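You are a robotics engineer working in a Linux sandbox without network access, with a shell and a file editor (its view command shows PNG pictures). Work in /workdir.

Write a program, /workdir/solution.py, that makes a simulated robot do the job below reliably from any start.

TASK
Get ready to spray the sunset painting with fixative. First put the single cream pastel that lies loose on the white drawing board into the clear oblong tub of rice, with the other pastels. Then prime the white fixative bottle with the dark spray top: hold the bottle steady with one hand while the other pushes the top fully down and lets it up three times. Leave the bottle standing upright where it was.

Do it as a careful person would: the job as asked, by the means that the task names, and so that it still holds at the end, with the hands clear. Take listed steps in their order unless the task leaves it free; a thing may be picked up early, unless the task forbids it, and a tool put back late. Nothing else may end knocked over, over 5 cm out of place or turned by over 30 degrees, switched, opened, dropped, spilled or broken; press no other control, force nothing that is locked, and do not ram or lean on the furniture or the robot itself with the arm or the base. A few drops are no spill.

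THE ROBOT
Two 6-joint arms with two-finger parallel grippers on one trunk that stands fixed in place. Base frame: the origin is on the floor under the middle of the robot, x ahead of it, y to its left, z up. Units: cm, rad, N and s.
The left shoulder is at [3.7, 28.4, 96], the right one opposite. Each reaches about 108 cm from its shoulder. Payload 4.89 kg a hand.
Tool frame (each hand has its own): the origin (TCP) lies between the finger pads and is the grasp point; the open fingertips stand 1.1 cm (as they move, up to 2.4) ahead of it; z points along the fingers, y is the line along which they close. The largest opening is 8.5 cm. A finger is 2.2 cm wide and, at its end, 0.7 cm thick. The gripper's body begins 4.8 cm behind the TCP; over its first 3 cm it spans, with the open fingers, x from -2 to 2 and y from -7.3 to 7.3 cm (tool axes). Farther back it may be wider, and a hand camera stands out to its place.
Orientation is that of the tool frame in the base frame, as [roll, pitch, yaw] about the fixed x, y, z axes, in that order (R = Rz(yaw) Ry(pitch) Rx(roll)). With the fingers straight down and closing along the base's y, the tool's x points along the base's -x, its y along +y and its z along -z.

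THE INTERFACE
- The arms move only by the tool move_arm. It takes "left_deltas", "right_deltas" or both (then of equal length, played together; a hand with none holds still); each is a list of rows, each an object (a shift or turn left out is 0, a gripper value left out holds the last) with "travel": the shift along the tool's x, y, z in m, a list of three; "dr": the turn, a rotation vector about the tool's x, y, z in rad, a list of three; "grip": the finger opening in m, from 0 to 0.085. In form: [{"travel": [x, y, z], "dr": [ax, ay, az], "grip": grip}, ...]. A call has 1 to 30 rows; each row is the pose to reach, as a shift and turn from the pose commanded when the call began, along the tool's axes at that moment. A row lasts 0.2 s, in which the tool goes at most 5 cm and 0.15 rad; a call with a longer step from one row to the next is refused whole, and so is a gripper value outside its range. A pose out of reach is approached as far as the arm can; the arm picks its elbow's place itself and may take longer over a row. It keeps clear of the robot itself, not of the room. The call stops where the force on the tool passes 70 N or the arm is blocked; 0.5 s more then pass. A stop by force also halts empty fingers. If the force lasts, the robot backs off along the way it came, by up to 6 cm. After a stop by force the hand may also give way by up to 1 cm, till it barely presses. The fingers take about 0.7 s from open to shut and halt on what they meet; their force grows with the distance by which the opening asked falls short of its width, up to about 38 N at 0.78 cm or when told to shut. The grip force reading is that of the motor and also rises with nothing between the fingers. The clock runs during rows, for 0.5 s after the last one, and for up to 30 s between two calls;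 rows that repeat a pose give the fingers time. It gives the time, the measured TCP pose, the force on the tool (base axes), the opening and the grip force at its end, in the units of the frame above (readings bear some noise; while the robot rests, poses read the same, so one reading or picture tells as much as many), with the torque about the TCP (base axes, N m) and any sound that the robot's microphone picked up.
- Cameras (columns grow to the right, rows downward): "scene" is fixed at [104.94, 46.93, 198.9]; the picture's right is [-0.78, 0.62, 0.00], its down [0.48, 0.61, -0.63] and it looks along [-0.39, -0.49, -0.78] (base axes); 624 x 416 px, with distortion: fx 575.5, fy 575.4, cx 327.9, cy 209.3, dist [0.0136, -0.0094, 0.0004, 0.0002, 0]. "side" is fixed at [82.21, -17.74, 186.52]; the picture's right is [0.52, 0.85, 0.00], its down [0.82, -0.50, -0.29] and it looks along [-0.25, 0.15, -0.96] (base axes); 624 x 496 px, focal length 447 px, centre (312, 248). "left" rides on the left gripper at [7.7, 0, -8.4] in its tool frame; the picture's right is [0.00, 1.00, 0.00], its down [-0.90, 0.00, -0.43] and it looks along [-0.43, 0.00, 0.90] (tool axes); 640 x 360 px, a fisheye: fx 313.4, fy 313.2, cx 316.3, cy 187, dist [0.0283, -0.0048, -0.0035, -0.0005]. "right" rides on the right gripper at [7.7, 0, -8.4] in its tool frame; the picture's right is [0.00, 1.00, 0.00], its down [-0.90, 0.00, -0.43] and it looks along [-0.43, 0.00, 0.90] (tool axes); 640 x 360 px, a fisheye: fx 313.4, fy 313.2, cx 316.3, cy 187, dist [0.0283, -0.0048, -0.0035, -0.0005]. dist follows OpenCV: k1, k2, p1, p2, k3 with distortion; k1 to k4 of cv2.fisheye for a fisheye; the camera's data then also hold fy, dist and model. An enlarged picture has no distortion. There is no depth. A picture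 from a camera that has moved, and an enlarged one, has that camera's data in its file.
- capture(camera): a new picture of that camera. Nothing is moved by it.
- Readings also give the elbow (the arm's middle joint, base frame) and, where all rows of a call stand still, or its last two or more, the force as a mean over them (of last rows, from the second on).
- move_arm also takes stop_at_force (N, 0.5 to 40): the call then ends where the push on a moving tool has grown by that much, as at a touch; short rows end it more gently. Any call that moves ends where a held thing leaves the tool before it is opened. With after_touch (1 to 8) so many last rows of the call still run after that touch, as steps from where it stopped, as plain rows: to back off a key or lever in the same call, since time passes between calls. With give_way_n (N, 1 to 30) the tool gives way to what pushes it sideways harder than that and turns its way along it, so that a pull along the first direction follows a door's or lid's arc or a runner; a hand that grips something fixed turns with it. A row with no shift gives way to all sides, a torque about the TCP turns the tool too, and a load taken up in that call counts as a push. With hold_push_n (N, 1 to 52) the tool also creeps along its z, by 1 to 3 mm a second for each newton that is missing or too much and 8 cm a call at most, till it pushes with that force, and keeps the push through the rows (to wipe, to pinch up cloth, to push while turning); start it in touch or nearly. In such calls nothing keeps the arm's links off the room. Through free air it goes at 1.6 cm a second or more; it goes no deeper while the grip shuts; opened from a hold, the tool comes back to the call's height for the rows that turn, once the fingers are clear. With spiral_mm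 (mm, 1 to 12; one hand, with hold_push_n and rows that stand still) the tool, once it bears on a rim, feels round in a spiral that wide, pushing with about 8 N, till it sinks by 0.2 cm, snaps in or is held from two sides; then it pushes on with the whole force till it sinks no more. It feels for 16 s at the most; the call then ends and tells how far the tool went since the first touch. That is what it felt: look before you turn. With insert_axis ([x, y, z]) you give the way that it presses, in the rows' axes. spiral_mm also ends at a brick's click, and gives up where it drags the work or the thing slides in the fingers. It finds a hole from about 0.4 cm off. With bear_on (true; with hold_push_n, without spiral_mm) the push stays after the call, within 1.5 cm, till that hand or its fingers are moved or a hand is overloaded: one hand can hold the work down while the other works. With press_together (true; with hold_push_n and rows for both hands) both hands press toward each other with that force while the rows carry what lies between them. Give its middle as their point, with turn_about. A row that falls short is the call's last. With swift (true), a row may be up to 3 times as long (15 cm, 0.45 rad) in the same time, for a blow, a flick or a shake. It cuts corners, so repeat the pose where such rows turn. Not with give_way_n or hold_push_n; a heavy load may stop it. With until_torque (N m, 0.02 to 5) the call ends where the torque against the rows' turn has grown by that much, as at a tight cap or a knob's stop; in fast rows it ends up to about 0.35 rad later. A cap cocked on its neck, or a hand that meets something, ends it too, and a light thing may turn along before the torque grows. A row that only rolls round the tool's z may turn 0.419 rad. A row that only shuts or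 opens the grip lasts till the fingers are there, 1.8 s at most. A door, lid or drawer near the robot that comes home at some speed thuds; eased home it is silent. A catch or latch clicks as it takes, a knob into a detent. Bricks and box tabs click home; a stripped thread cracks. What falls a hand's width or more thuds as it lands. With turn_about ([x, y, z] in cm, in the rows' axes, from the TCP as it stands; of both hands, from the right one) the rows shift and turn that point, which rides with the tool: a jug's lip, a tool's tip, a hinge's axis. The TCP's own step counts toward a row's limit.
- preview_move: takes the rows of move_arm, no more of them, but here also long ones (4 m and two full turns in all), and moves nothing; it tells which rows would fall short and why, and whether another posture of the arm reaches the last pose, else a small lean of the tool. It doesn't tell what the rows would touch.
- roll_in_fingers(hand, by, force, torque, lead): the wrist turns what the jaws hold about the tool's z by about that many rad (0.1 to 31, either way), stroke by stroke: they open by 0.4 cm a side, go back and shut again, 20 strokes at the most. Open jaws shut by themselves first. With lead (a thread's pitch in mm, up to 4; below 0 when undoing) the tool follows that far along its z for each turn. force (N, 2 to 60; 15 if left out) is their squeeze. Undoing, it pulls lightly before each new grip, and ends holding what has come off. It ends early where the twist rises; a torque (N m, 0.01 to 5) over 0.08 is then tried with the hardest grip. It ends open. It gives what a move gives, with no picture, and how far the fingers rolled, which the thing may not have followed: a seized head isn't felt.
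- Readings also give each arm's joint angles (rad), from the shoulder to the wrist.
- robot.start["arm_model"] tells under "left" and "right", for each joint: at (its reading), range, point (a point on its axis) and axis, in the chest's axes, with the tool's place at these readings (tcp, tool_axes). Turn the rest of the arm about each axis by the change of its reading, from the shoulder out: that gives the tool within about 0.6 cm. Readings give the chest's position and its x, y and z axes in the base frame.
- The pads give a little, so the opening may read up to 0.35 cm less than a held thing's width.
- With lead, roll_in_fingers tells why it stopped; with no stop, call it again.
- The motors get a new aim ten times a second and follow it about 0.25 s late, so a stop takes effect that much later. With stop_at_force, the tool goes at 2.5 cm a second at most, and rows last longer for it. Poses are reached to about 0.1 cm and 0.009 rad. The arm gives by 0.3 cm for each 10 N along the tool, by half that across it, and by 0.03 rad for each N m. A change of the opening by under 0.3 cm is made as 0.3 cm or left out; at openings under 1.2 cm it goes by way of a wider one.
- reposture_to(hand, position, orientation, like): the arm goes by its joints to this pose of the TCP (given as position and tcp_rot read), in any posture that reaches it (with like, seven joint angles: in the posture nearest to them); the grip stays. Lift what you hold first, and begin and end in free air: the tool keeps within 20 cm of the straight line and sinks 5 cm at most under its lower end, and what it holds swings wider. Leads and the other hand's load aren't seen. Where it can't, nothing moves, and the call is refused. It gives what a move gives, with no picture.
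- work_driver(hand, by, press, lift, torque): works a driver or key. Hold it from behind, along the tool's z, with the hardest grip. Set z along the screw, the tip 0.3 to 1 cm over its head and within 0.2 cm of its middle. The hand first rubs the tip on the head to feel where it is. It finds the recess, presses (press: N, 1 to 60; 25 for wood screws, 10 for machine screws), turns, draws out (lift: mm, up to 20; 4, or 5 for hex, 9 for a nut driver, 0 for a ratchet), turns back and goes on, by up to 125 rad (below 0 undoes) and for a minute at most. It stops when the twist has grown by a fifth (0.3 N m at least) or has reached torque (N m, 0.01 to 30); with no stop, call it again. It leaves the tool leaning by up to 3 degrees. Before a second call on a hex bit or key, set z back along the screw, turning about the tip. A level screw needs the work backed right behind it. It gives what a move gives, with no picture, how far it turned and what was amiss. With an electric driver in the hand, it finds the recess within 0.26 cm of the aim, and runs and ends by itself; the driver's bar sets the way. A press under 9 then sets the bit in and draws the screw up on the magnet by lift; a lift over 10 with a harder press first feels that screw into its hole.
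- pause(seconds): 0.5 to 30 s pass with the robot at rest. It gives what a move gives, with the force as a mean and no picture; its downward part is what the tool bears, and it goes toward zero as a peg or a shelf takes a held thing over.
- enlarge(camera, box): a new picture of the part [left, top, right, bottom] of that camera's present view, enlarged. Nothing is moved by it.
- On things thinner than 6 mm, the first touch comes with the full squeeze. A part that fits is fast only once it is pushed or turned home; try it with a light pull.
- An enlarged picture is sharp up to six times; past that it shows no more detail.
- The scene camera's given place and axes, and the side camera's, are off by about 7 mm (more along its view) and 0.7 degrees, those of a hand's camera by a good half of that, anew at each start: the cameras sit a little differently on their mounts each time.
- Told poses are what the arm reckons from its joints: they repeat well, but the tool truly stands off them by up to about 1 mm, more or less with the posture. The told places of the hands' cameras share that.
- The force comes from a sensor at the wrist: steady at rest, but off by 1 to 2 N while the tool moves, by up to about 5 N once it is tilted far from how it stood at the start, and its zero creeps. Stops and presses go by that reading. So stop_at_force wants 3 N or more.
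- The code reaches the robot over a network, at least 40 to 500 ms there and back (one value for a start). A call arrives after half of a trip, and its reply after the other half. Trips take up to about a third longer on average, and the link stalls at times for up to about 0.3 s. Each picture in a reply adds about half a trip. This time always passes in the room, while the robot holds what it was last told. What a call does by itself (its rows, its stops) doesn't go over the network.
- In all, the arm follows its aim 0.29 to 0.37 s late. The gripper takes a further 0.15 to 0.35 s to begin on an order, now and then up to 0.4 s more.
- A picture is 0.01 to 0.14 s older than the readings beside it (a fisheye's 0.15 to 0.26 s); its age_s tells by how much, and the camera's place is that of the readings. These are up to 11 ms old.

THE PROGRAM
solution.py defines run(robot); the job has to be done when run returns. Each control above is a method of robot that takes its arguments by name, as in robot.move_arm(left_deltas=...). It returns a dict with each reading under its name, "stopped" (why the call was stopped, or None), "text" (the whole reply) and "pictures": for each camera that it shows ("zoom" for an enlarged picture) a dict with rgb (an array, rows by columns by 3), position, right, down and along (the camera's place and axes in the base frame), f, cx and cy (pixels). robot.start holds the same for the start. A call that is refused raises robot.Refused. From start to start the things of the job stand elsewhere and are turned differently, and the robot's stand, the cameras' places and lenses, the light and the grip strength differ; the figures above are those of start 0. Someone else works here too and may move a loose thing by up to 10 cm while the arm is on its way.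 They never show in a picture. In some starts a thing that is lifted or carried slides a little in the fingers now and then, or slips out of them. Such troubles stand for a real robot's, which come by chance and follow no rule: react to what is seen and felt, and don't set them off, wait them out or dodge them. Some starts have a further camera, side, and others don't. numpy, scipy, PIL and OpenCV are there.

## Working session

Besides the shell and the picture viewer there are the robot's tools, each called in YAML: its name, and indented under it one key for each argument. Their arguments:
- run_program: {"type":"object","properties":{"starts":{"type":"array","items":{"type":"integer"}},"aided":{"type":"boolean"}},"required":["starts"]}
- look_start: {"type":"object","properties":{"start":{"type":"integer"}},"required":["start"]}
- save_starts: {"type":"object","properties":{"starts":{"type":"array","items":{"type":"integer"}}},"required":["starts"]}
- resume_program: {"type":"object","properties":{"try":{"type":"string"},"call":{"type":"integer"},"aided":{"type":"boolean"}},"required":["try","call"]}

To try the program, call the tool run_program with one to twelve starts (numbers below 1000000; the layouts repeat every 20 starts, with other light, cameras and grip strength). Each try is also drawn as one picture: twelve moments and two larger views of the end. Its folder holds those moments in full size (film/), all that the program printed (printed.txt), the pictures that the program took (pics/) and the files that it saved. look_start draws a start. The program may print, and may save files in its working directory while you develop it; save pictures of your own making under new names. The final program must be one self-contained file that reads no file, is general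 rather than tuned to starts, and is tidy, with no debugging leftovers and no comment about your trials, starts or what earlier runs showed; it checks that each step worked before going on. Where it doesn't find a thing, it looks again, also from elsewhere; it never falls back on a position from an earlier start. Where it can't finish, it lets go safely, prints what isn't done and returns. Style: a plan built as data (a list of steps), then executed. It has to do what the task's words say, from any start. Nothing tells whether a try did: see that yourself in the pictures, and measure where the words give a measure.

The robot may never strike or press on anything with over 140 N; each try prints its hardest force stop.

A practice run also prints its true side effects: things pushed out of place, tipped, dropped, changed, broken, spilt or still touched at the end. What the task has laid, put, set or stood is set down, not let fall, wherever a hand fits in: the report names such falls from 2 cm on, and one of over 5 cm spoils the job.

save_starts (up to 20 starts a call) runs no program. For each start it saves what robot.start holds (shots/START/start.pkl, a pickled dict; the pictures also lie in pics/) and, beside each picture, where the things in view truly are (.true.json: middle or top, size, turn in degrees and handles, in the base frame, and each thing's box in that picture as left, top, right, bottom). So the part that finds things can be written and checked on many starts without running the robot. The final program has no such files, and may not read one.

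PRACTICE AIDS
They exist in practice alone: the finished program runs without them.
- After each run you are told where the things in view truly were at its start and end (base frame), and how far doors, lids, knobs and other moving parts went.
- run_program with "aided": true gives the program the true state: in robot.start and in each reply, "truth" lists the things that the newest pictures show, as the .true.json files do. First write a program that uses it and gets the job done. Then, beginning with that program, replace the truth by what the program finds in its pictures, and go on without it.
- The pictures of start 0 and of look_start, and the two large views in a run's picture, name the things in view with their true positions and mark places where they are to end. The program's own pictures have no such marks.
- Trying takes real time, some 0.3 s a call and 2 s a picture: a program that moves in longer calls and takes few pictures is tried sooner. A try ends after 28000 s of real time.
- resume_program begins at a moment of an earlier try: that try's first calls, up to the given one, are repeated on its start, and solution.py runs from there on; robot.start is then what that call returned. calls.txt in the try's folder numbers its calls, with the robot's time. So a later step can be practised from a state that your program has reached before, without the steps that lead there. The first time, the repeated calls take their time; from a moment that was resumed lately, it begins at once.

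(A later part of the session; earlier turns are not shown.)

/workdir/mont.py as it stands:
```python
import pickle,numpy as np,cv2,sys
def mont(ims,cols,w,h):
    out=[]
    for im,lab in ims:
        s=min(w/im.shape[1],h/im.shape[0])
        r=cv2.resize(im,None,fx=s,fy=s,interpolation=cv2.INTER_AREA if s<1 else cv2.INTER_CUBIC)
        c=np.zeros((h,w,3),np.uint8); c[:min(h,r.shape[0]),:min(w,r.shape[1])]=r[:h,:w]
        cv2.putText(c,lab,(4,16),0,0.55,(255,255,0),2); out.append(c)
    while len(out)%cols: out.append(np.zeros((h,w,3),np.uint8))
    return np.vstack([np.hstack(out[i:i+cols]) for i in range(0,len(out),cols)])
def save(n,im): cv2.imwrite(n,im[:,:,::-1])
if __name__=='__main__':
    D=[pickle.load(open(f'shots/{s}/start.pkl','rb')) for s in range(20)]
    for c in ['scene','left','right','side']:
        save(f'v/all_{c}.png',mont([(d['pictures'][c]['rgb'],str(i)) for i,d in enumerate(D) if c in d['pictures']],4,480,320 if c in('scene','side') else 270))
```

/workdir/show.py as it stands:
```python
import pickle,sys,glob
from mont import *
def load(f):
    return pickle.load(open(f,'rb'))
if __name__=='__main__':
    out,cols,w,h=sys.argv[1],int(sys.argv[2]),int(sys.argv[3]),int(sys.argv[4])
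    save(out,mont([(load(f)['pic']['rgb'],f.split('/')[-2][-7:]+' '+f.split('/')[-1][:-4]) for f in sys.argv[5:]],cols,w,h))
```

```bash
cd /workdir; cat src/f_job.py; cat src/z_spy.py; cat dev.py
```

```text
# ---------------------------------------------------------------- the job

WORKSPACE = (75.0, 0.0), 60.0    # middle and half side of the square ahead of the robot
# Shifts (ahead, left) and turns of the hand for looking again from elsewhere.
VIEWPOINTS = [(0, 0, 0.0), (2, 4, -1.2), (-14, 4, 0.0), (0, -4, 1.0), (4, 10, -0.4)]
HOLD_Z = TABLE_Z + 9.0           # where the left hand holds the bottle
HOLD_LEAN = np.radians(60)


class Job:
    """What is known of the things, and the steps that the plan is made of."""

    def __init__(self, robot):
        self.robot = robot
        readings = dict(robot.start)
        self.left, self.right = (Hand(robot, name, readings) for name in ("left", "right"))
        self.board = self.tub = self.rice = self.pastel = self.grasp = None
        self.bottle = self.home = self.table_view = self.heading = None
        self.pastel_held = self.pastel_laid = self.bottle_held = self.bottle_moved = False
        self.strokes = 0

    # -- looking round

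    def survey(self):
        """Find the board and, roughly, the bottle."""
        hands = {hand.name: hand for hand in (self.left, self.right)}
        pictures = self.robot.start["pictures"]
        for ahead, aside, turn in VIEWPOINTS:
            if ahead or aside:
                for hand in hands.values():
                    hand.move(hand.rest[0] + (8 + ahead, aside, 0), tool_axes(turn, 0.3))
                pictures = {name: self.robot.capture(camera=name)["pictures"][name] for name in pictures}
            views = [hands[name].view_of(picture) if name in hands else View(picture)
                     for name, picture in pictures.items()]
            self.board = find_board(views, *WORKSPACE)
            fits = [fit for fit in (find_bottle([view], *WORKSPACE) for view in views)
                    if fit.score > BOTTLE_SCORE]
            if fits and np.sum(level_distance(self.board, self.right.base) < 88) > 100:
                support = [sum(other.score for other in fits if level_distance(fit.place, other.place) < 5)
                           + fit.score for fit in fits]
                self.bottle = fits[np.argmax(support)].place
                return
        raise Failure("the drawing board or the bottle is nowhere to be seen")

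    def check_camera(self):
        """Show the right camera its fingertips against the light room, to learn its true place."""
        right = self.right
        for turn, lean in ((0.0, 0.9), (-0.4, 1.1), (0.4, 0.5)):
            if right.calibrations:
                return
            right.move(right.rest[0] + (14, 0, 0), tool_axes(turn, lean))
            right.look()

    @staticmethod
    def look_down(hand, centre, back, height, viewpoint=VIEWPOINTS[0]):
        """Bring the open hand over the table so that its camera looks down at a centre."""
        ahead, aside, turn = viewpoint
        if hand.position[2] < RIM_Z + 4:
            hand.move(at_height(hand.position, RIM_Z + 5), speed=8)
        heading = hand.heading_to(centre)
        axes = tool_axes(heading + turn)
        place = at_height(centre, height) - back * direction(heading + turn)
        place += ahead * direction(heading) + aside * direction(heading + np.pi / 2)
        while not hand.reaches(place, axes) and level_distance(place, hand.base) > 45:
            place -= direction(heading)
        hand.move(place, axes, grip=WIDE_OPEN)

    # -- the pastel

    def see_tub(self, view, centre, half):
        """Note the tub and its bare rice, if it shows in a view."""
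        tub = find_tub(view, centre, half)
        if tub.score > TUB_SCORE:
            self.tub, self.rice = tub, map_rice(view, tub)
        return tub.score > TUB_SCORE

    def see_pastel(self, view, centre, half):
        """Note the pastel, if it shows in a view: in the tub, on the board or beside the board."""
        def outside_tub(points):
            return outside_oblong(points, self.tub.place, self.tub.yaw, RICE_HALF, RICE_CORNER) > 0.6

        grounds = [(BOARD_Z, outside_tub),
                   (TABLE_Z, lambda p: (np.abs(board_distance(p, self.board) - 6.5) < 6) & outside_tub(p))]
        if self.pastel_laid:
            grounds.insert(0, (RICE_Z, lambda p: in_tub(p, self.tub)))
        for ground, allowed in grounds:
            pastel = find_pastel(view, centre, half, ground, allowed)
            if pastel:
                self.pastel = pastel
                return True
        return False

    def find_things(self):
        """Look down on the board for the tub and the pastel."""
        right = self.right
        if self.pastel is None:
            centre = self.board[level_distance(self.board, right.base) < 88].mean(0)
        else:
            centre = (self.pastel.place[:2] + self.tub.place[:2]) / 2
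        tub_seen = False
        for viewpoint in VIEWPOINTS:
            self.look_down(right, centre, 8, 114, viewpoint)
            middle = (right.position + 8 * direction(right.heading_to(centre)))[:2]
            view = right.look_closely(middle, 25)
            if not tub_seen and self.see_tub(view, middle, 25):
                tub_seen = self.see_tub(right.look_closely(self.tub.place, 15), self.tub.place, 3)
            if tub_seen and self.see_pastel(view, middle, 26):
                return
        if not (tub_seen and self.pastel_laid):
            raise Failure("the " + ("pastel" if tub_seen else "tub") + " is nowhere to be seen")
        print("The pastel left the fingers in the tub and shows nowhere else; going on.")
        self.pastel = self.pastel._replace(place=self.tub.place)

    def aim_at_pastel(self):
        """Hover over the pastel and look again until two looks agree."""
        right = self.right
        if self.pastel.place[2] == RICE_Z:
            raise Again(PARK, "the pastel lies in the tub")
        self.pastel_laid = False
        for attempt in range(3):
            self.hover()
            place = self.pastel.place
            pastel = find_pastel(right.look_closely(place, 7), place, 4, place[2])
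            if pastel is None:
                break
            self.pastel = pastel
            if level_distance(pastel.place, place) < 1.0:
                return
        raise Again(FIND, "the pastel is not where it was seen")

    def hover(self):
        self.grasp = choose_grasp(self.right, self.pastel, self.tub, self.bottle)
        axes = axes_of(self.grasp)
        self.right.move(self.grasp.position - HOVER * axes[:, 2], axes, grip=self.grasp.opening)

    def pick_pastel(self):
        """Come down round the pastel until the fingertips touch, shut them and lift it."""
        self.hover()
        right, grasp = self.right, self.grasp
        touched = (right.feel(grasp.position + 1.2 * UP - right.position, speed=2.5, force=5)
                   or right.feel(-2.0 * UP))
        if not touched or abs(right.position[2] - grasp.position[2]) > 0.45:
            raise Again(FIND, "the fingers did not come down on the board beside the pastel")
        right.step_by((0.16 + tip_ahead(grasp.width) - tip_ahead(grasp.opening)) * UP)
        right.grip(grasp.width - 0.65)
        if not right.holds(grasp.width - 0.05):
            right.grip(grasp.opening)
            raise Again(FIND, "the fingers did not shut on the pastel")
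        self.pastel_held = True
        self.carry_pastel(at_height(right.position, over_rim(grasp)[2]))

    def carry_pastel(self, position, axes=None):
        self.right.move(position, axes, holding=self.grasp.width - 0.05, speed=8)
        self.check_pastel_held()

    def check_pastel_held(self):
        if not self.right.holds(self.grasp.width - 0.05):
            self.leave_pastel()
            raise Again(FIND, "the pastel slipped out of the fingers")

    def leave_pastel(self):
        """Note that the pastel has left the fingers where they are now."""
        self.pastel = self.pastel._replace(place=self.right.tip)
        self.pastel_held = False
        self.pastel_laid = outside_oblong(self.right.tip, self.tub.place, self.tub.yaw, RIM_HALF, RIM_CORNER) < 3

    def bring_pastel(self):
        """Carry the pastel over a free spot, and make sure that the tub is still there."""
        right = self.right
        for rise in (0, 0, 7, 0, 14, 0):
            laying = choose_laying(right, self.grasp, self.rice, self.tub, self.bottle)
            self.carry_pastel(over_rim(laying) + rise * (UP - direction(laying.heading)), axes_of(laying))
            view = right.look_closely(self.tub.place, 15 + rise)
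            tub = find_tub(view, self.tub.place, 13)
            same = level_distance(tub.place, self.tub.place) < 0.9 and abs(wrap(tub.yaw - self.tub.yaw, np.pi)) < 0.12
            if same and tub.score > TUB_SCORE - 0.15:
                self.carry_pastel(over_rim(laying))
                return laying
            self.see_tub(view, tub.place, 2)
        raise Failure("the tub is not where it was seen")

    def lay_pastel(self):
        """Lower the pastel until it touches the rice, and let it go."""
        right = self.right
        laying = self.bring_pastel()
        touched = right.feel(laying.position + 1.6 * UP - right.position, speed=2.5, force=5)
        self.check_pastel_held()
        touched = touched or right.feel(-2.2 * UP)
        self.check_pastel_held()
        if not touched or right.position[2] - laying.position[2] > 1.3:
            self.rice.crowding[level_distance(self.rice.plane, right.tip) < 1.5] = 1
            self.carry_pastel(over_rim(laying))
            raise Again(LAY, "the pastel did not come down on the rice")
        right.grip(laying.opening)
        self.leave_pastel()
        right.move(over_rim(laying), speed=6)

    def check_pastel(self):
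        right, place = self.right, self.pastel.place
        self.look_down(right, self.tub.place, 2, 100)
        view = right.look_closely(self.tub.place, 14)
        if not find_pastel(view, place, 6, RICE_Z, lambda points: in_tub(points, self.tub)):
            raise Again(FIND, "the pastel does not show in the tub")

    def park_right(self):
        self.right.move(at_height(self.right.position, max(self.right.position[2], TOP_Z + 4)))
        self.right.move(*self.right.rest, grip=0)

    # -- the bottle

    def locate_bottle(self):
        """Look down on the bottle and the table round it."""
        left = self.left
        for viewpoint in VIEWPOINTS:
            self.look_down(left, self.bottle, 17, 116, viewpoint)
            self.table_view = left.look()
            fit = find_bottle([self.table_view], self.bottle, 15 if viewpoint is VIEWPOINTS[0] else 40)
            if fit.score > BOTTLE_SCORE:
                self.bottle = fit.place
                self.heading = left.heading_to(self.bottle)
                left.move(*self.holding_pose(17, 19))
                return
        raise Failure("no upright bottle is to be seen")

    def holding_pose(self, back, above=0.0):
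        """Pose of the left hand so far short of, and above, its hold on the bottle."""
        place = at_height(self.bottle - back * direction(self.heading), HOLD_Z + above)
        return place, tool_axes(self.heading, HOLD_LEAN)

    def see_bottle(self):
        """Look for the bottle from where the left hand is; gives how far it is from its noted place."""
        view = self.left.look()
        fit = find_bottle([view], self.bottle, 2)
        wider = find_bottle([view], self.bottle, 13)
        if wider.score > fit.score + 0.05:
            fit = wider
        if fit.score < BOTTLE_SCORE - 0.12:
            self.back_off()
            raise Again(LOCATE, "the bottle is not where it was seen")
        change, self.bottle = level_distance(fit.place, self.bottle), fit.place
        return change

    def back_off(self):
        """Draw the open left hand straight back from the bottle, then up."""
        left, ahead = self.left, direction(self.heading)
        left.move(left.position - max(12 - (self.bottle - left.position) @ ahead, 0) * ahead, speed=8)
        left.move(at_height(left.position - 6 * ahead, HOLD_Z + 19))

    def approach_bottle(self):
        """Bring the open fingers round the bottle, looking again on the way."""
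        left, ahead = self.left, direction(self.heading)
        for attempt in range(10):
            offset = self.bottle - left.position
            back, aside = offset @ ahead, abs(np.cross(ahead, offset)[2])
            if abs(back - 0.3) < 0.8 and aside < 0.4 and attempt:
                return
            if left.position[2] > HOLD_Z + 8 or back > 19:
                left.move(*self.holding_pose(17, 6), speed=10)
            elif back < 6 and aside > 1.3:
                left.move(left.position - (8 - back) * ahead, speed=6)
            elif back > 10 or aside > 1.3:
                left.move(*self.holding_pose(8), speed=10)
            else:
                left.move(*self.holding_pose(0.3), speed=8)
            self.see_bottle()
        raise Failure("the left hand does not get round the bottle")

    def hold_bottle(self):
        left = self.left
        if self.bottle_held:
            return
        self.approach_bottle()
        if not self.bottle_moved:
            self.home = self.bottle
        left.grip(2 * BOTTLE_RADIUS - 1.0)
        if not left.holds(2 * BOTTLE_RADIUS - 0.05):
            left.grip(WIDE_OPEN)
            self.back_off()
            raise Again(LOCATE, "the fingers did not shut on the bottle")
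        self.bottle_held = True

    def release_bottle(self):
        self.left.step_by(np.zeros(3), grip=2 * BOTTLE_RADIUS + 0.6, dwell=3)
        self.left.grip(WIDE_OPEN)
        self.bottle_held = False

    def stand_bottle_at(self, goal):
        """Carry the held bottle just above the table, set it down, open the hand and look."""
        left, width = self.left, 2 * BOTTLE_RADIUS - 0.05
        in_hand = at_height(self.bottle - left.position, 0)
        self.bottle_moved = True
        if (left.move(left.position + 1.0 * UP, holding=width, speed=4)
                and left.move(at_height(goal - in_hand, left.position[2]), holding=width, speed=6)):
            if not left.feel(-2.0 * UP) and left.holds(width):
                left.move(left.position + 2.0 * UP, speed=4)
                self.bottle = at_height(left.position + in_hand, TABLE_Z)
                raise Failure("there is no table under the bottle")
        self.bottle = at_height(left.position + in_hand, TABLE_Z)
        self.release_bottle()
        self.see_bottle()

    def bring_bottle(self):
        """Hold the bottle where the right hand reaches its top."""
        for attempt in range(5):
            self.hold_bottle()
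            if self.strokes == 3 or can_push(self.right, self.bottle, 0.5):
                return
            places = bare_table(self.table_view, self.board, self.bottle)
            goal = next((place for place in places if can_push(self.right, place, 2.0)), None)
            if goal is None:
                raise Failure("there is no room for the bottle where both hands reach it")
            self.stand_bottle_at(goal)
        raise Failure("the bottle does not get within reach of the right hand")

    def aim_at_top(self):
        """Bring the shut right fingertips over the spray top."""
        right = self.right
        position, axes = pushing_pose(right, self.bottle, 3.0)
        right.move(position - 4 * axes[:, 2], axes, grip=0)
        fit = find_bottle([right.look()], self.bottle, 1.5)
        if fit.score > BOTTLE_SCORE - 0.2:
            self.bottle = fit.place

    def push_top(self, stroke):
        """Push the top down until it goes no further, and let it up."""
        right, step = self.right, 0.4
        if self.strokes >= stroke:
            return
        if not self.left.holds(2 * BOTTLE_RADIUS - 0.05):
            self.park_right()
            self.release_bottle()
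            raise Again(BRING, "the bottle is no longer in the left hand")
        right.move(*pushing_pose(right, self.bottle, 1.2), speed=6)
        unloaded = right.force[2]
        touched = right.feel(-2.0 * UP)
        first, pushed, bottomed = right.tip[2], 0.0, False
        while touched and not bottomed and pushed < 5 and right.tip[2] > TOP_Z - 1.2:
            before = right.tip[2]
            right.step_by(-step * UP, speed=2, dwell=1)
            pushed += step
            firm = first - right.tip[2] > 0.7 * PUMP_TRAVEL or right.force[2] - unloaded > 48
            bottomed = firm and before - right.tip[2] < 0.06
        last = right.tip[2]
        right.step_by((pushed + 1.2) * UP, speed=5, dwell=2)
        if not (bottomed and TOP_Z - 1.2 < last < TOP_Z + 0.15):
            raise Again(AIM, "the spray top did not go all the way down")
        self.strokes += 1

    def return_bottle(self):
        """Leave the bottle where it first stood."""
        for attempt in range(5):
            if level_distance(self.bottle, self.home) < 1.2:
                if self.bottle_held:
                    self.release_bottle()
                return
            self.hold_bottle()
            self.stand_bottle_at(self.home)
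        raise Failure("the bottle does not get back to its place")

    def check_bottle(self):
        self.left.move(self.left.position - 11 * direction(self.heading), speed=8)
        self.see_bottle()
        if level_distance(self.bottle, self.home) > 2.0 and self.bottle_moved:
            raise Again(RETURN, "the bottle is not at its place")

    def park_left(self):
        if self.left.position[2] < HOLD_Z + 8:
            self.back_off()
        self.left.move(*self.left.rest)

    # -- giving up

    def let_go(self):
        """Set down whatever is held, and take the hands away."""
        def set_down(hand, opening):
            hand.feel(-max(hand.tip[2] - TABLE_Z, 0) * UP if hand is self.right else -2.0 * UP, speed=2.5)
            hand.grip(opening)

        actions = [self.park_right, self.park_left]
        if self.pastel_held:
            actions.insert(0, partial(set_down, self.right, self.grasp.opening))
        if self.bottle_held:
            actions.insert(-1, partial(set_down, self.left, WIDE_OPEN))
        for action in actions:
            try:
                action()
            except (Failure, self.robot.Refused) as trouble:
                print(f"While letting go: {trouble}.")


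# ---------------------------------------------------------------- the plan

Step = namedtuple("Step", "name action")

FIND, LAY, PARK = "find the pastel and the tub", "lay the pastel in the tub", "take the right hand away"
LOCATE, BRING = "find the bottle", "hold the bottle where both hands reach it"
AIM, RETURN = "aim at the spray top", "stand the bottle where it was"

PLAN = [
    Step("survey the table", Job.survey),
    Step("check the right camera", Job.check_camera),
    Step(FIND, Job.find_things),
    Step("aim at the pastel", Job.aim_at_pastel),
    Step("pick up the pastel", Job.pick_pastel),
    Step(LAY, Job.lay_pastel),
    Step("see that the pastel lies in the tub", Job.check_pastel),
    Step(PARK, Job.park_right),
    Step(LOCATE, Job.locate_bottle),
    Step(BRING, Job.bring_bottle),
    Step(AIM, Job.aim_at_top),
    Step("push the top the first time", partial(Job.push_top, stroke=1)),
    Step("push the top the second time", partial(Job.push_top, stroke=2)),
    Step("push the top the third time", partial(Job.push_top, stroke=3)),
    Step("take the right hand off the top", Job.park_right),
    Step(RETURN, Job.return_bottle),
    Step("see that the bottle stands upright", Job.check_bottle),
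    Step("take the left hand away", Job.park_left),
]
MOST_SETBACKS = 6    # for each step that the plan goes back to


def run(robot):
    job, names = Job(robot), [step.name for step in PLAN]
    index, setbacks = 0, Counter()
    try:
        while index < len(PLAN):
            try:
                PLAN[index].action(job)
                index += 1
            except Again as again:
                setbacks[again.step] += 1
                if setbacks[again.step] > MOST_SETBACKS:
                    raise Failure(str(again)) from again
                print(f"Because {again}, next: {again.step}.")
                index = names.index(again.step)
    except (Failure, robot.Refused) as trouble:
        print(f"Stopped, because {trouble}. Not done: {'; '.join(names[index:])}.")
        job.let_go()
    else:
        print("Done: the pastel lies in the tub, and the primed bottle stands where it was.")


# ---- development only
import pickle, time as _time
_log = open('log.txt', 'w', buffering=1)
np.set_printoptions(precision=2, suppress=True, linewidth=200)
def _w(*a): print(*a, file=_log)
class Spy:
    def __init__(s, r):
        s._r = r; s.start = r.start; s.Refused = r.Refused; s.n = 0; s.truth = {t['name']: t for t in r.start.get('truth', [])}
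    def __getattr__(s, n):
        f = getattr(s._r, n)
        def g(**k):
            o = f(**k); s.n += 1
            for t in o.get('truth', []) or []: s.truth[t['name']] = t
            if n == 'move_arm':
                h = 'left' if 'left_deltas' in k else 'right'
                extra = [f'{a}:{o[a]}' for a in o if not a.startswith(('left_', 'right_', 'chest', 'left j', 'right j', 'stopped')) and a not in ('t', 'text', 'pictures', 'truth')]
                _w('     ', s.n, o['t'], h[0], o[h + '_position'], o[h + '_contact_force'], o[h + '_grip_width'], o[h + '_grip_force'], (o['stopped'] or '')[:150], *extra)
            else: _w('     ', s.n, n, k)
            return o
        return g
_spy = None
def _trace(name, thing=None):
    f = globals()[name]
    def g(*a, **k):
        t = _time.process_time(); o = f(*a, **k); s = o
        if isinstance(o, np.ndarray) and o.ndim > 1: s = f'{len(o)} first {o[:1]}'
        if isinstance(o, Found):
            s = f'{o.place} {np.degrees(o.yaw):.0f} ({o.score:.2f})'
            if thing in _spy.truth: T = _spy.truth[thing]; s += f' err {o.place[:2] - T["centre"][:2]} {np.degrees(wrap(o.yaw - np.radians(T["yaw"]), np.pi)):.0f}'
        if isinstance(o, Pinch): s = f'{o.position} h {np.degrees(o.heading):.0f} lean {np.degrees(o.lean):.0f} open {o.opening:.1f} w {o.width}'
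        _w('   ', name, s, f'[{_time.process_time() - t:.1f}s]'); return o
    globals()[name] = g
for _n in [('find_tub', 'rice tub'), ('find_pastel', 'cream pastel'), ('find_bottle', 'fixative bottle'), ('camera_shift',), ('choose_grasp',), ('choose_laying',), ('bare_table',), ('find_board',)]: _trace(*_n)
_view_of = Hand.view_of
def _keep(self, picture):
    v = _view_of(self, picture)
    pickle.dump(dict(pic=picture, truth=dict(_spy.truth), shift=self.shift, tcp=self.position, axes=self.axes, opening=self.opening, clear=v.clear), open(f'v{_spy.n:03d}{self.name[0]}.pkl', 'wb')); return v
Hand.view_of = _keep
def _step(step):
    def g(job):
        _w('##', step.name)
        try: step.action(job)
        except Exception as e: _w('!!', type(e).__name__, e); raise
    return Step(step.name, g)
PLAN = [_step(s) for s in PLAN]
_run = run
def run(robot):
    global _spy
    _spy = Spy(robot); pickle.dump(robot.start, open('start.pkl', 'wb')); _run(_spy)
import pickle,json,glob,time,sys,os
for f in ['a_base','b_board','c_bottle','d_hand','e_poses','f_job']:
    if os.path.exists(f'src/{f}.py'): exec(open(f'src/{f}.py').read())
from mont import mont,save
np.set_printoptions(precision=2,suppress=True,linewidth=200)
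def load(f,cal=True):
    d=pickle.load(open(f,'rb')); v=View(d['pic'],d['shift'] if cal else np.zeros(3)); v.clear=d['clear']; return v,d
def truth(s):
    T={}
    for f in glob.glob(f'shots/{s}/pics/*.true.json'):
        for t in json.load(open(f))['things']: T[t['name']]=t
    return T
class Fake:
    def __init__(s,d): s.start=d
def hands(d):
    r=Fake(d); rd=dict(d); return Hand(r,'left',rd),Hand(r,'right',rd)
```

```bash
cd /workdir; cat runs/006_start31/log.txt | head -60; cat runs/006_start31/calls.txt | head -30; ls runs/006_start31; cat runs/006_start31/printed.txt
```

```text
    camera_shift None [0.2s]
    camera_shift None [0.1s]
## survey the table
    find_board 2619 first [[ 63. -18.]] [0.0s]
    find_bottle [67.9  14.95 80.  ] 0 (0.81) err [-0.5   0.05] 62 [0.4s]
    find_bottle [ 54.83 -20.87  80.  ] 0 (0.25) err [-13.57 -35.77] 62 [0.4s]
    find_bottle [69.05 15.35 80.  ] 0 (0.70) err [0.65 0.45] 62 [0.4s]
    find_bottle [68.34 14.26 80.  ] 0 (0.43) err [-0.06 -0.64] 62 [0.3s]
## check the right camera
      1 4.2 r [50.75, -12.39, 127.71] [-1.3, 1.5, 0.4] 8.51 0.1 
      2 capture {'camera': 'right'}
    camera_shift [0.06 0.18 0.72] [0.1s]
## find the pastel and the tub
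      3 7.6 r [72.63, -21.55, 114.09] [-0.2, 0.1, 0.8] 8.51 0.1 
      4 enlarge {'camera': 'right', 'box': [150, 0, 479, 287]}
    find_tub [ 80.99 -21.53  80.85] 44 (0.77) err [0.09 0.27] 0 [0.6s]
      5 enlarge {'camera': 'right', 'box': [206, 50, 411, 244]}
    find_tub [ 80.99 -21.33  80.85] 46 (0.75) err [0.09 0.47] 2 [0.3s]
    find_pastel [ 74.29 -10.33  80.2 ] 80 (0.82) err [0.09 0.07] -1 [1.9s]
## aim at the pastel
    choose_grasp [74.36 -9.94 82.7 ] h 80 lean -24 open 2.6 w 1.2 [0.2s]
      6 14.6 r [74.87, -6.76, 89.93] [1.4, -0.9, 0.7] 2.58 0.1 
      7 enlarge {'camera': 'right', 'box': [208, 69, 418, 280]}
    find_pastel [ 74.29 -10.43  80.2 ] 80 (0.81) err [ 0.09 -0.03] -1 [0.2s]
## pick up the pastel
    choose_grasp [ 74.36 -10.04  82.7 ] h 80 lean -24 open 2.6 w 1.2 [0.1s]
      8 16.3 r [74.96, -6.92, 90.07] [2.0, -0.4, 0.6] 2.58 0.0 
      9 19.9 r [74.42, -10.0, 83.87] [1.5, 0.3, 0.5] 2.58 0.0 
      10 22.1 r [74.45, -10.02, 82.8] [1.5, 0.3, 2.3] 2.58 0.1 stopped in row 7 (right hand): the force on the tool changed by as much as was asked; the commanded pose now lies on the row's line, as far along as t
      11 23.1 r [74.43, -9.98, 83.0] [1.7, 0.3, 0.6] 2.58 0.0 
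      12 25.1 r [74.45, -9.97, 83.1] [1.5, -0.6, 3.2] 1.18 26.0 
      13 26.7 r [74.39, -9.98, 88.91] [2.2, -0.8, 0.3] 1.18 26.1 
## lay the pastel in the tub
    choose_laying [ 83.06 -21.32  83.39] h 80 lean -24 open 2.0 w 1.2 [0.2s]
      14 29.5 r [83.09, -21.39, 89.07] [1.8, -0.3, 0.7] 1.18 26.2 
      15 enlarge {'camera': 'right', 'box': [130, 3, 547, 360]}
    find_tub [ 80.79 -22.13  80.85] 40 (0.66) err [-0.11 -0.33] -4 [0.4s]
      16 31.3 r [83.04, -21.28, 88.91] [1.5, -0.5, 0.6] 1.18 26.0 
      17 33.7 r [83.1, -21.34, 85.03] [1.7, -0.2, 0.8] 1.18 26.1 
      18 36.3 r [83.1, -21.36, 83.54] [1.5, -0.5, 0.7] 0.57 0.1 stopped in row 9 (right hand): the force on the tool changed by as much as was asked; the commanded pose now lies on the row's line, as far along as t heard:crash
!! Again the pastel slipped out of the fingers
## find the pastel and the tub
      19 38.1 r [83.06, -21.35, 90.49] [1.5, -0.2, 0.0] 0.57 0.0 
      20 41.3 r [74.06, -22.53, 113.98] [-0.3, -0.6, 0.1] 8.47 0.1 
      21 enlarge {'camera': 'right', 'box': [150, 0, 479, 288]}
    find_tub [ 81.03 -21.22  80.85] 44 (0.72) err [0.13 0.58] 0 [0.6s]
      22 enlarge {'camera': 'right', 'box': [215, 42, 422, 239]}
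    find_tub [ 81.03 -21.42  80.85] 44 (0.71) err [0.13 0.38] 0 [0.2s]
    find_pastel None [1.6s]
    find_pastel None [1.8s]
    find_pastel None [1.7s]
      23 51.1 r [78.01, -10.67, 114.01] [0.3, -0.4, 0.8] 8.47 0.1 
      24 enlarge {'camera': 'right', 'box': [191, 0, 525, 266]}
    find_pastel None [1.6s]
    find_pastel None [1.7s]
    find_pastel None [1.8s]
      25 59.5 r [59.76, -19.78, 113.92] [0.5, 0.1, 0.1] 8.47 0.1 
      26 enlarge {'camera': 'right', 'box': [151, 0, 480, 287]}
    find_pastel None [1.5s]
    find_pastel None [1.7s]
1 4.2 s move_arm
2 4.5 s capture
3 7.6 s move_arm
4 7.8 s enlarge
5 8.9 s enlarge
6 14.6 s move_arm
7 14.8 s enlarge
8 16.3 s move_arm
9 19.9 s move_arm
10 22.1 s move_arm
11 23.1 s move_arm
12 25.1 s move_arm
13 26.7 s move_arm
14 29.5 s move_arm
15 29.8 s enlarge
16 31.3 s move_arm
17 33.7 s move_arm
18 36.3 s move_arm
19 38.1 s move_arm
20 41.3 s move_arm
21 41.5 s enlarge
22 42.6 s enlarge
23 51.1 s move_arm
24 51.3 s enlarge
25 59.5 s move_arm
26 59.8 s enlarge
27 67.5 s move_arm
28 67.7 s enlarge
29 76.3 s move_arm
30 76.5 s enlarge
calls.txt
film
film.png
log.txt
pics
printed.txt
solution.py
start.pkl
v000l.pkl
v000r.pkl
v002r.pkl
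v004r.pkl
v005r.pkl
v007r.pkl
v015r.pkl
v021r.pkl
v022r.pkl
v024r.pkl
v026r.pkl
v028r.pkl
v030r.pkl
v034l.pkl
v037l.pkl
v039l.pkl
v041l.pkl
v044r.pkl
v083l.pkl
Because the pastel slipped out of the fingers, next: find the pastel and the tub.
The pastel left the fingers in the tub and shows nowhere else; going on.
Because the pastel lies in the tub, next: take the right hand away.
Done: the pastel lies in the tub, and the primed bottle stands where it was.
```

```bash
cd /workdir; cat shots/0/pics/000_scene.true.json | python -m json.tool | head -150; ls runs
```

```text
{
    "time_s": 0.0,
    "things": [
        {
            "name": "cream pastel",
            "centre": [
                78.0,
                -9.8,
                80.7
            ],
            "size": [
                3.1,
                1.2,
                1.1
            ],
            "yaw": 0.0,
            "tilt": 0,
            "foot_top_z": [
                80.2,
                81.2
            ],
            "box": [
                257,
                322,
                270,
                333
            ]
        },
        {
            "name": "rice tub",
            "centre": [
                80.8,
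                -26.9,
                82.8
            ],
            "size": [
                21.1,
                14.6,
                5.3
            ],
            "yaw": -48.0,
            "tilt": 0,
            "foot_top_z": [
                80.2,
                85.4
            ],
            "box": [
                159,
                244,
                259,
                312
            ]
        },
        {
            "name": "fixative bottle",
            "centre": [
                66.5,
                8.6,
                89.0
            ],
            "size": [
                5.6,
                5.6,
                18.1
            ],
            "yaw": 87.0,
            "tilt": 0,
            "foot_top_z": [
                80.0,
                98.1
            ],
            "box": [
                343,
                315,
                373,
                370
            ]
        },
        {
            "name": "fixative pump",
            "centre": [
                66.5,
                8.6,
                99.6
            ],
            "handles": [
                [
                    66.5,
                    8.6,
                    100.3
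                ]
            ],
            "moves": "slides",
            "axis": [
                0.0,
                0.0,
                -1.0
            ],
            "now": -0.0,
            "shut_open": [
                0.0,
                0.6
            ],
            "box": [
                356,
                309,
                365,
                320
            ]
        }
    ]
}
002_start1
003_start14
004_start20
004_start21
004_start22
004_start23
004_start24
004_start25
004_start26
004_start27
004_start29
004_start30
005_start21
005_start23
005_start28
006_start31
006_start32
006_start33
006_start34
006_start35
006_start36
006_start37
006_start38
006_start39
006_start42
006_start45
006_start50
```

```bash
cd /workdir; cat > xhead.py <<'EOF'
import numpy as np
from scipy.spatial.transform import Rotation
class H:
    def __init__(s, robot, n): s.r=robot; s.n=n; s.o=dict(robot.start)
    def ax(s): return Rotation.from_euler('xyz', s.o[s.n+'_tcp_rot']).as_matrix()
    def pos(s): return np.array(s.o[s.n+'_position'])
    def go(s, tr, n=1, dwell=1, grip=None, turn=(0,0,0), **k):
        tr=np.asarray(tr,float)@s.ax(); turn=np.asarray(turn,float)@s.ax()
        rows=[{'travel':(tr*f/100).tolist(),'dr':(turn*f).tolist()} for f in list(np.arange(1,n+1)/n)+[1]*dwell]
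        if grip is not None: rows=[dict(r,grip=grip/100) for r in rows]
        o=s.r.move_arm(**{s.n+'_deltas':rows},**k); s.o.update(o); n=s.n
        print(o['t'],o[n+'_position'],o[n+'_contact_force'],o[n+'_moment'],o[n+'_grip_width'],o[n+'_grip_force'],(o['stopped'] or '')[:40],o.get('heard',''))
        return o
EOF
cp solution.py solution_dev_backup.py
cat xhead.py > solution.py; cat >> solution.py <<'EOF'
def run(robot):
    h=H(robot,'right')
    h.go([0,0,-1.1],n=5,dwell=2)
    for i in range(22):
        o=h.go([0,0,-0.05],dwell=1)
        if o.get('heard') or o['right_grip_width']<0.9: print(o['text']); break
EOF
python show.py v/a.png 2 800 700 runs/006_start31/v007r.pkl runs/006_start31/v015r.pkl runs/006_start31/v005r.pkl runs/006_start31/v022r.pkl
```

```text
(no output)
```

resume_program:
  try: "006_start31"
  call: 17
  aided: true

```text
start 31: the program ran to its end; ended at 63 s after 23 calls; force stops 0; side effects: pastel cream is still touched; picture: runs/007_start31/film.png
truly, at the start (base frame, cm): cream pastel middle [74.2, -10.4, 80.7], turned -99.0 degrees; rice tub middle [80.9, -21.8, 82.8], turned -136.0 degrees; fixative bottle middle [68.4, 14.9, 89.0], turned -62.0 degrees; fixative pump middle [68.4, 14.9, 99.6], slid to -0.0 (shut 0.0, open 0.6)
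truly, at the end (base frame, cm): cream pastel middle [83.1, -21.9, 81.1], turned -100.0 degrees; rice tub middle [80.9, -21.8, 82.8], turned -136.0 degrees; fixative bottle middle [68.4, 14.9, 89.0], turned -62.0 degrees; fixative pump middle [68.4, 14.9, 99.6], slid to -0.0 (shut 0.0, open 0.6); pink pastel middle [84.2, -19.1, 81.1], turned -143.0 degrees; orange pastel middle [80.4, -20.3, 81.1], turned 67.0 degrees; mauve pastel middle [85.9, -22.5, 81.0], turned -178.0 degrees; yellow pastel middle [82.4, -18.0, 81.1], turned -174.0 degrees; tangerine pastel middle [83.9, -24.7, 81.0], turned -172.0 degrees; slate grey pastel middle [80.5, -24.2, 81.3], turned -128.0 degrees; peach pastel middle [86.0, -24.3, 81.0], turned -172.0 degrees; red pastel middle [79.4, -18.6, 81.0], turned -151.0 degrees; vermilion pastel middle [78.3, -20.3, 81.1], turned -155.0 degrees; lavender pastel middle [83.0, -16.3, 81.0], turned -127.0 degrees; violet pastel middle [77.8, -23.3, 80.9], turned 179.0 degrees; brown pastel middle [78.5, -17.3, 81.3], turned -153.0 degrees
truly, parts that move: fixative pump slides from 0 (shut) to 6 (open) mm: -0 at the start, -0 to -0 on the way, -0 at the end
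35.9 [83.06, -21.33, 83.92] [1.7, -0.5, 2.1] [0.16, 0.22, -0.07] 1.18 25.9  
37.1 [83.06, -21.34, 83.93] [1.7, -0.2, 1.9] [0.13, 0.23, -0.08] 1.18 26.8  
38.4 [83.08, -21.33, 83.86] [2.1, -0.1, 2.2] [0.11, 0.25, -0.08] 1.18 26.7  
39.6 [83.08, -21.36, 83.78] [1.1, -0.6, 2.0] [0.15, 0.14, -0.04] 1.18 26.7  
40.8 [83.09, -21.35, 83.74] [1.9, -1.0, 2.3] [0.2, 0.23, -0.08] 1.18 26.4  
42.0 [83.09, -21.35, 83.73] [1.6, -0.7, 2.3] [0.17, 0.2, -0.07] 1.18 26.5  
43.3 [83.06, -21.33, 83.68] [1.7, -0.8, 2.6] [0.17, 0.21, -0.08] 1.18 26.1  
44.5 [83.06, -21.32, 83.64] [1.5, -0.6, 3.0] [0.14, 0.19, -0.07] 1.18 26.8  
45.7 [83.06, -21.32, 83.58] [1.7, -0.6, 3.1] [0.13, 0.21, -0.07] 1.18 26.7  
46.9 [83.06, -21.3, 83.58] [2.2, -0.5, 3.3] [0.09, 0.25, -0.09] 1.18 26.1  
48.2 [83.05, -21.28, 83.5] [1.7, 0.0, 4.3] [0.05, 0.24, -0.07] 1.18 26.4  
49.4 [83.05, -21.29, 83.5] [2.4, 1.6, 5.7] [0.09, 0.2, -0.07] 1.18 25.7  
50.6 [83.05, -21.3, 83.5] [2.1, 1.3, 5.4] [0.09, 0.17, -0.05] 1.18 26.8  
51.8 [83.06, -21.3, 83.5] [1.1, -0.7, 7.8] [0.06, 0.26, -0.08] 1.18 25.5  
53.0 [83.07, -21.29, 83.5] [1.4, -0.5, 7.5] [0.05, 0.25, -0.08] 1.18 26.1  
54.3 [83.09, -21.36, 83.4] [2.8, -0.2, 7.6] [0.09, 0.19, -0.07] 1.18 26.5  
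55.5 [83.08, -21.36, 83.4] [2.5, -0.4, 7.6] [0.11, 0.16, -0.06] 1.18 26.0  
56.7 [83.1, -21.36, 83.39] [1.0, -1.3, 9.8] [0.13, 0.26, -0.09] 1.18 25.8  
58.0 [83.11, -21.35, 83.39] [0.9, -0.6, 9.4] [0.03, 0.21, -0.06] 1.18 25.9  
59.2 [83.1, -21.34, 83.38] [2.6, -1.5, 11.6] [0.04, 0.17, -0.06] 1.1 26.2  
60.4 [83.1, -21.33, 83.38] [2.8, -1.5, 11.3] [0.05, 0.22, -0.08] 1.1 26.7  
61.6 [83.12, -21.34, 83.37] [1.2, 0.7, 13.3] [0.09, 0.19, -0.05] 1.1 26.5  
62.8 [83.12, -21.34, 83.36] [1.5, 0.7, 12.7] [0.05, 0.22, -0.07] 1.1 25.9
```

View /workdir/v/a.png

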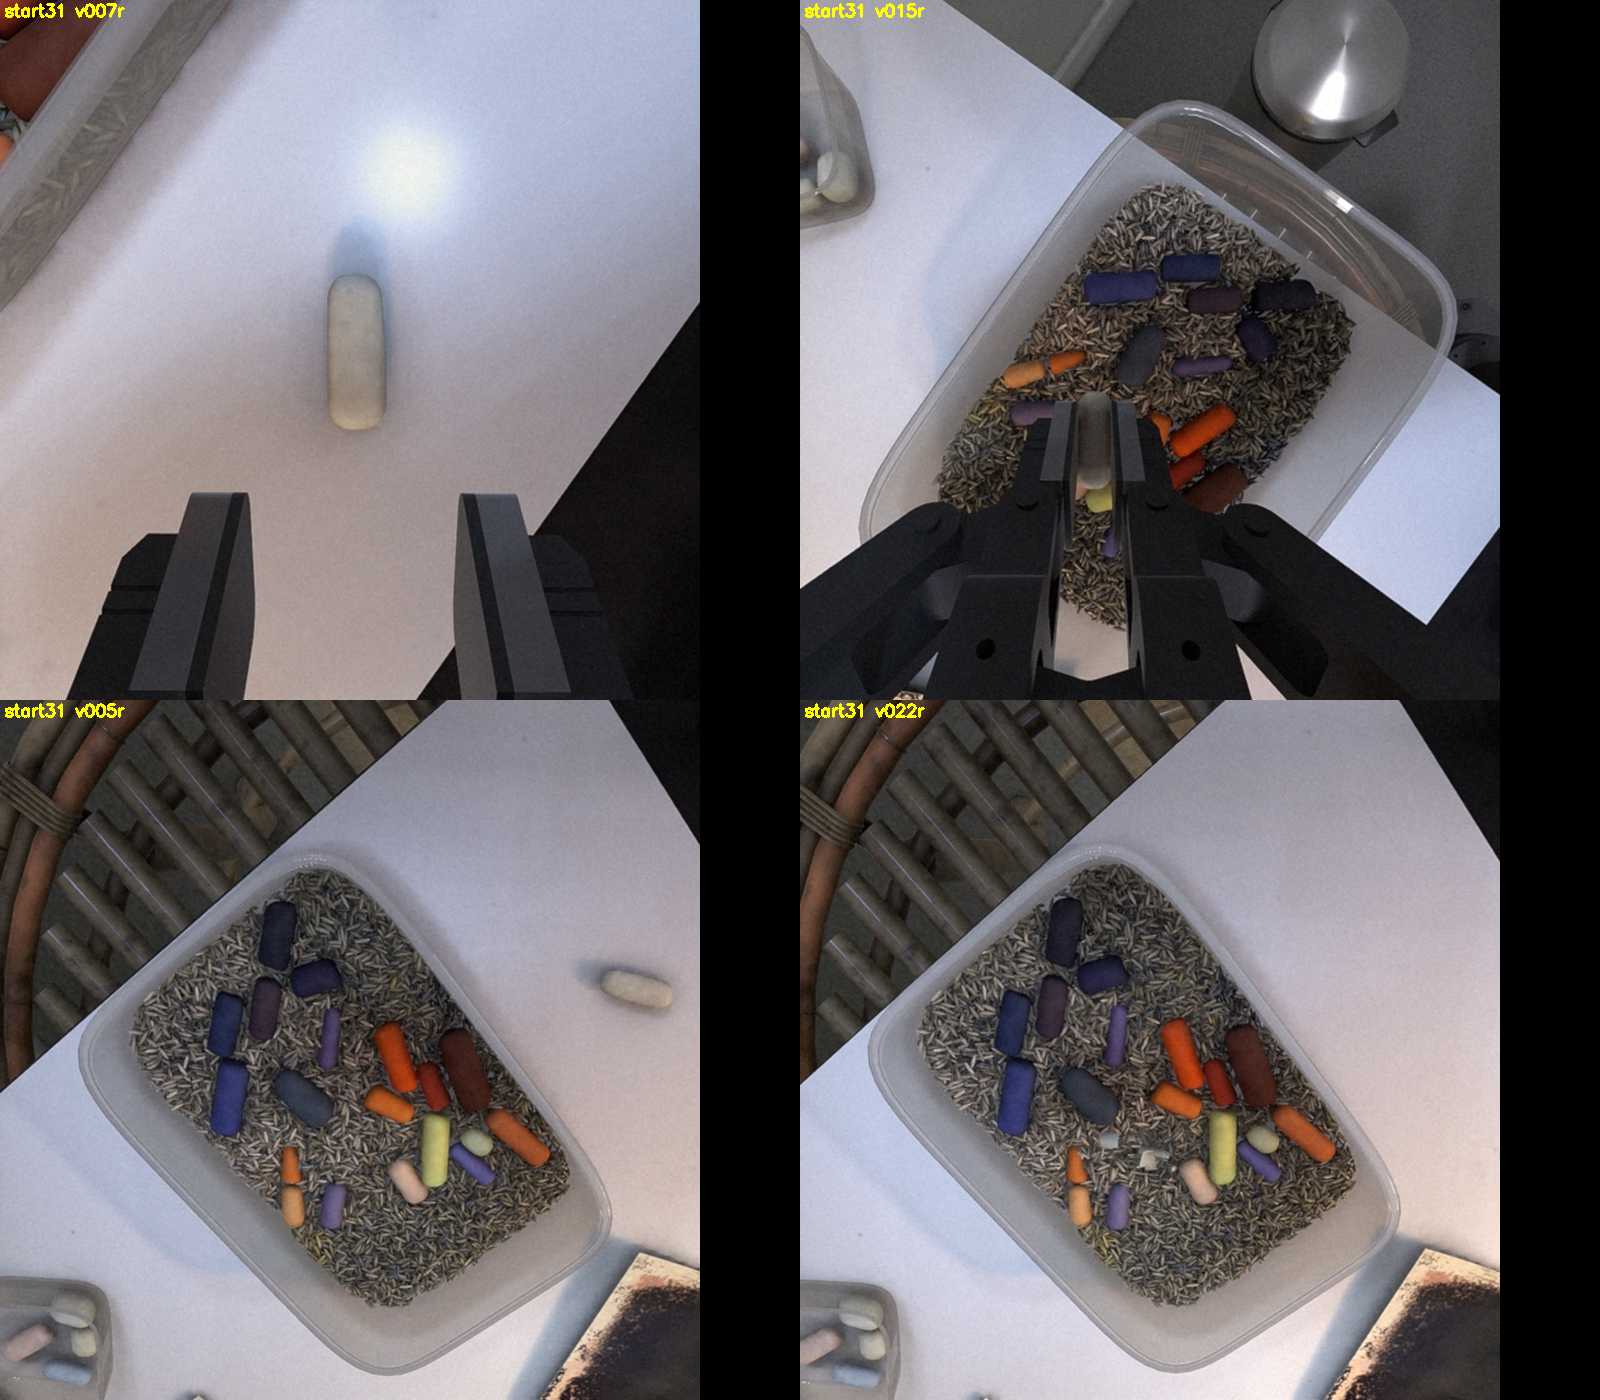

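```bash
cd /workdir; cat xhead.py > solution.py; cat >> solution.py <<'EOF'
def run(robot):
    h=H(robot,'right')
    h.go([0,0,-1.1],n=5,dwell=2)
    for i in range(22):
        o=h.go([0,0,-0.12],dwell=1)
        if o.get('heard') or o['right_grip_width']<0.9: print(o['text']); break
EOF
```

```text
(no output)
```

resume_program:
  try: "006_start31"
  call: 17
  aided: true

```text
start 31: the program ran to its end; ended at 63 s after 23 calls; force stops 0; side effects: tub is still touched; pastel cream is still touched; picture: runs/008_start31/film.png
truly, at the start (base frame, cm): cream pastel middle [74.2, -10.4, 80.7], turned -99.0 degrees; rice tub middle [80.9, -21.8, 82.8], turned -136.0 degrees; fixative bottle middle [68.4, 14.9, 89.0], turned -62.0 degrees; fixative pump middle [68.4, 14.9, 99.6], slid to -0.0 (shut 0.0, open 0.6)
truly, at the end (base frame, cm): cream pastel middle [83.1, -21.8, 81.1], turned -100.0 degrees; rice tub middle [80.9, -21.7, 82.8], turned -136.0 degrees; fixative bottle middle [68.4, 14.9, 89.0], turned -62.0 degrees; fixative pump middle [68.4, 14.9, 99.6], slid to -0.0 (shut 0.0, open 0.6); pink pastel middle [84.2, -19.1, 81.1], turned -142.0 degrees; orange pastel middle [80.4, -20.3, 81.1], turned 67.0 degrees; mauve pastel middle [86.0, -22.5, 81.0], turned -177.0 degrees; yellow pastel middle [82.4, -18.0, 81.1], turned -174.0 degrees; tangerine pastel middle [83.9, -24.7, 81.0], turned -173.0 degrees; slate grey pastel middle [80.5, -24.2, 81.3], turned -128.0 degrees; peach pastel middle [86.0, -24.3, 81.0], turned -172.0 degrees; red pastel middle [79.4, -18.5, 81.0], turned -151.0 degrees; vermilion pastel middle [78.3, -20.3, 81.1], turned -155.0 degrees; lavender pastel middle [83.0, -16.3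, 81.0], turned -127.0 degrees; violet pastel middle [77.8, -23.3, 80.9], turned 178.0 degrees; brown pastel middle [78.5, -17.3, 81.2], turned -153.0 degrees
truly, parts that move: fixative pump slides from 0 (shut) to 6 (open) mm: -0 at the start, -0 to -0 on the way, -0 at the end
35.9 [83.06, -21.33, 83.92] [1.7, -0.5, 2.1] [0.16, 0.22, -0.07] 1.18 25.9  
37.1 [83.06, -21.34, 83.87] [1.7, -0.1, 2.3] [0.13, 0.22, -0.07] 1.18 26.1  
38.4 [83.08, -21.34, 83.69] [1.7, -0.3, 2.3] [0.13, 0.22, -0.06] 1.18 26.1  
39.6 [83.07, -21.33, 83.61] [0.9, -0.6, 2.6] [0.15, 0.13, -0.03] 1.18 26.4  
40.8 [83.07, -21.31, 83.51] [2.0, -0.6, 3.4] [0.15, 0.17, -0.05] 1.18 27.7  
42.0 [83.08, -21.32, 83.5] [1.1, -0.7, 6.0] [0.12, 0.16, -0.03] 1.1 26.3  
43.3 [83.09, -21.32, 83.48] [1.0, -1.1, 7.7] [0.13, 0.21, -0.06] 1.1 26.8  
44.5 [83.11, -21.34, 83.43] [0.3, -1.3, 9.3] [0.09, 0.2, -0.04] 1.1 26.4  
45.7 [83.13, -21.34, 83.39] [0.0, -1.6, 10.5] [0.07, 0.23, -0.05] 1.1 26.1  
46.9 [83.12, -21.33, 83.39] [2.7, -1.6, 11.0] [0.02, 0.21, -0.06] 1.1 26.4  
48.2 [83.14, -21.32, 83.38] [-0.7, -1.9, 14.9] [0.06, 0.27, -0.08] 1.1 26.4  
49.4 [83.12, -21.3, 83.35] [1.3, -2.2, 16.0] [0.02, 0.21, -0.06] 1.1 26.3  
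50.6 [83.12, -21.28, 83.3] [1.2, -2.3, 16.2] [0.02, 0.18, -0.04] 1.1 26.0  
51.8 [83.13, -21.28, 83.23] [1.4, -3.0, 17.3] [0.07, 0.29, -0.08] 1.1 26.0  
53.0 [83.13, -21.28, 83.23] [1.8, -1.3, 20.2] [0.06, 0.29, -0.09] 1.1 26.2  
54.3 [83.13, -21.28, 83.23] [1.2, -1.4, 22.1] [0.06, 0.26, -0.06] 1.1 26.2  
55.5 [83.13, -21.28, 83.23] [0.7, -1.7, 24.0] [0.08, 0.28, -0.06] 1.1 25.6  
56.7 [83.13, -21.28, 83.23] [0.4, -2.3, 26.2] [0.15, 0.32, -0.08] 1.1 25.3  
57.9 [83.13, -21.28, 83.23] [-1.1, -2.6, 29.7] [0.1, 0.31, -0.05] 1.1 25.4  
59.2 [83.13, -21.28, 83.22] [-1.7, -2.8, 31.7] [0.09, 0.33, -0.05] 1.1 26.2  
60.4 [83.13, -21.28, 83.22] [-2.2, -3.2, 34.0] [0.15, 0.34, -0.06] 1.1 26.2  
61.6 [83.13, -21.27, 83.22] [-4.3, -5.5, 36.1] [0.05, 0.41, -0.05] 1.1 26.4  
62.8 [83.13, -21.27, 83.22] [-2.9, -3.3, 37.5] [0.0, 0.46, -0.05] 1.1 26.2
```

```bash
cd /workdir; cat xhead.py > solution.py; cat >> solution.py <<'EOF'
def run(robot):
    h=H(robot,'right')
    o=h.go([0,0,-2.2],n=10,dwell=0,stop_at_force=3.5); print(o['text'])
    if o.get('heard'): return
    for g in (0.4,0.2,0):
        o=h.go([0,0,0],grip=g,dwell=2)
        if o.get('heard'): return
EOF
```

```text
(no output)
```

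resume_program:
  try: "006_start31"
  call: 17
  aided: true

```text
start 31: the program ran to its end; ended at 36 s after 1 calls; force stops 0; side effects: pastel cream broken; pastel cream was dropped, not set down; cream pastel was let fall 6081 cm into its place; picture: runs/009_start31/film.png
truly, at the start (base frame, cm): cream pastel middle [74.2, -10.4, 80.7], turned -99.0 degrees; rice tub middle [80.9, -21.8, 82.8], turned -136.0 degrees; fixative bottle middle [68.4, 14.9, 89.0], turned -62.0 degrees; fixative pump middle [68.4, 14.9, 99.6], slid to -0.0 (shut 0.0, open 0.6)
truly, at the end (base frame, cm): cream pastel middle [-752.7, -1849.2, -5993.1], turned -99.0 degrees; rice tub middle [80.9, -21.8, 82.8], turned -136.0 degrees; fixative bottle middle [68.4, 14.9, 89.0], turned -62.0 degrees; fixative pump middle [68.4, 14.9, 99.6], slid to -0.0 (shut 0.0, open 0.6); pink pastel middle [84.3, -18.9, 81.1], turned -146.0 degrees; orange pastel middle [80.4, -20.3, 81.1], turned 67.0 degrees; mauve pastel middle [85.8, -22.5, 81.0], turned 179.0 degrees; yellow pastel middle [82.4, -18.0, 81.1], turned -172.0 degrees; tangerine pastel middle [83.9, -24.6, 81.0], turned -172.0 degrees; slate grey pastel middle [80.5, -24.2, 81.3], turned -128.0 degrees; peach pastel middle [86.0, -24.3, 81.0], turned -172.0 degrees; red pastel middle [79.4, -18.6, 81.0], turned -151.0 degrees; vermilion pastel middle [78.3, -20.3, 81.1], turned -155.0 degrees; lavender pastel middle [83.0, -16.3, 81.0], turned -127.0 degrees; violet pastel middle [77.8, -23.3, 80.9], turned 178.0 degrees; brown pastel middle [78.5, -17.3, 81.3], turned -153.0 degrees
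truly, parts that move: fixative pump slides from 0 (shut) to 6 (open) mm: -0 at the start, -0 to -0 on the way, -0 at the end
36.3 [83.08, -21.37, 83.55] [1.5, -0.5, 0.7] [0.12, 0.18, -0.06] 0.57 0.0 stopped in row 9 (right hand): the force crash
t: 36.3
left_position: [36.1, 14.44, 128.58]
left_tcp_rot: [-3.141, 0.002, -3.14]
left_contact_force: [-0.3, 0.0, 0.0]
left_moment: [0.01, -0.06, 0.0]
left_grip_width: 8.51
left_grip_force: 0.0
left_joint angles: [0.407, -0.183, 0.0, 1.361, 1.18, 1.571, 0.408]
left_elbow: [-1.37, 44.4, 137.78]
right_position: [83.08, -21.37, 83.55]
right_tcp_rot: [-3.136, -0.419, -1.751]
right_contact_force: [1.5, -0.5, 0.7]
right_moment: [0.12, 0.18, -0.06]
right_grip_width: 0.57
right_grip_force: 0.0
right_joint angles: [0.209, 1.007, 0.0, 0.86, 1.707, 1.958, -1.152]
right_elbow: [41.02, -33.88, 118.69]
right joints allow a turn about the tool's z of: [4.189, -1.92]
chest position: [0.0, -0.0, 96.0]
chest axes: [[1.0, 0.0, -0.0001], [0.0, 1.0, 0.0], [0.0001, 0.0, 1.0]]
heard: crash
stopped in row 9 (right hand): the force on the tool changed by as much as was asked; the commanded pose now lies on the row's line, as far along as the tool got
```

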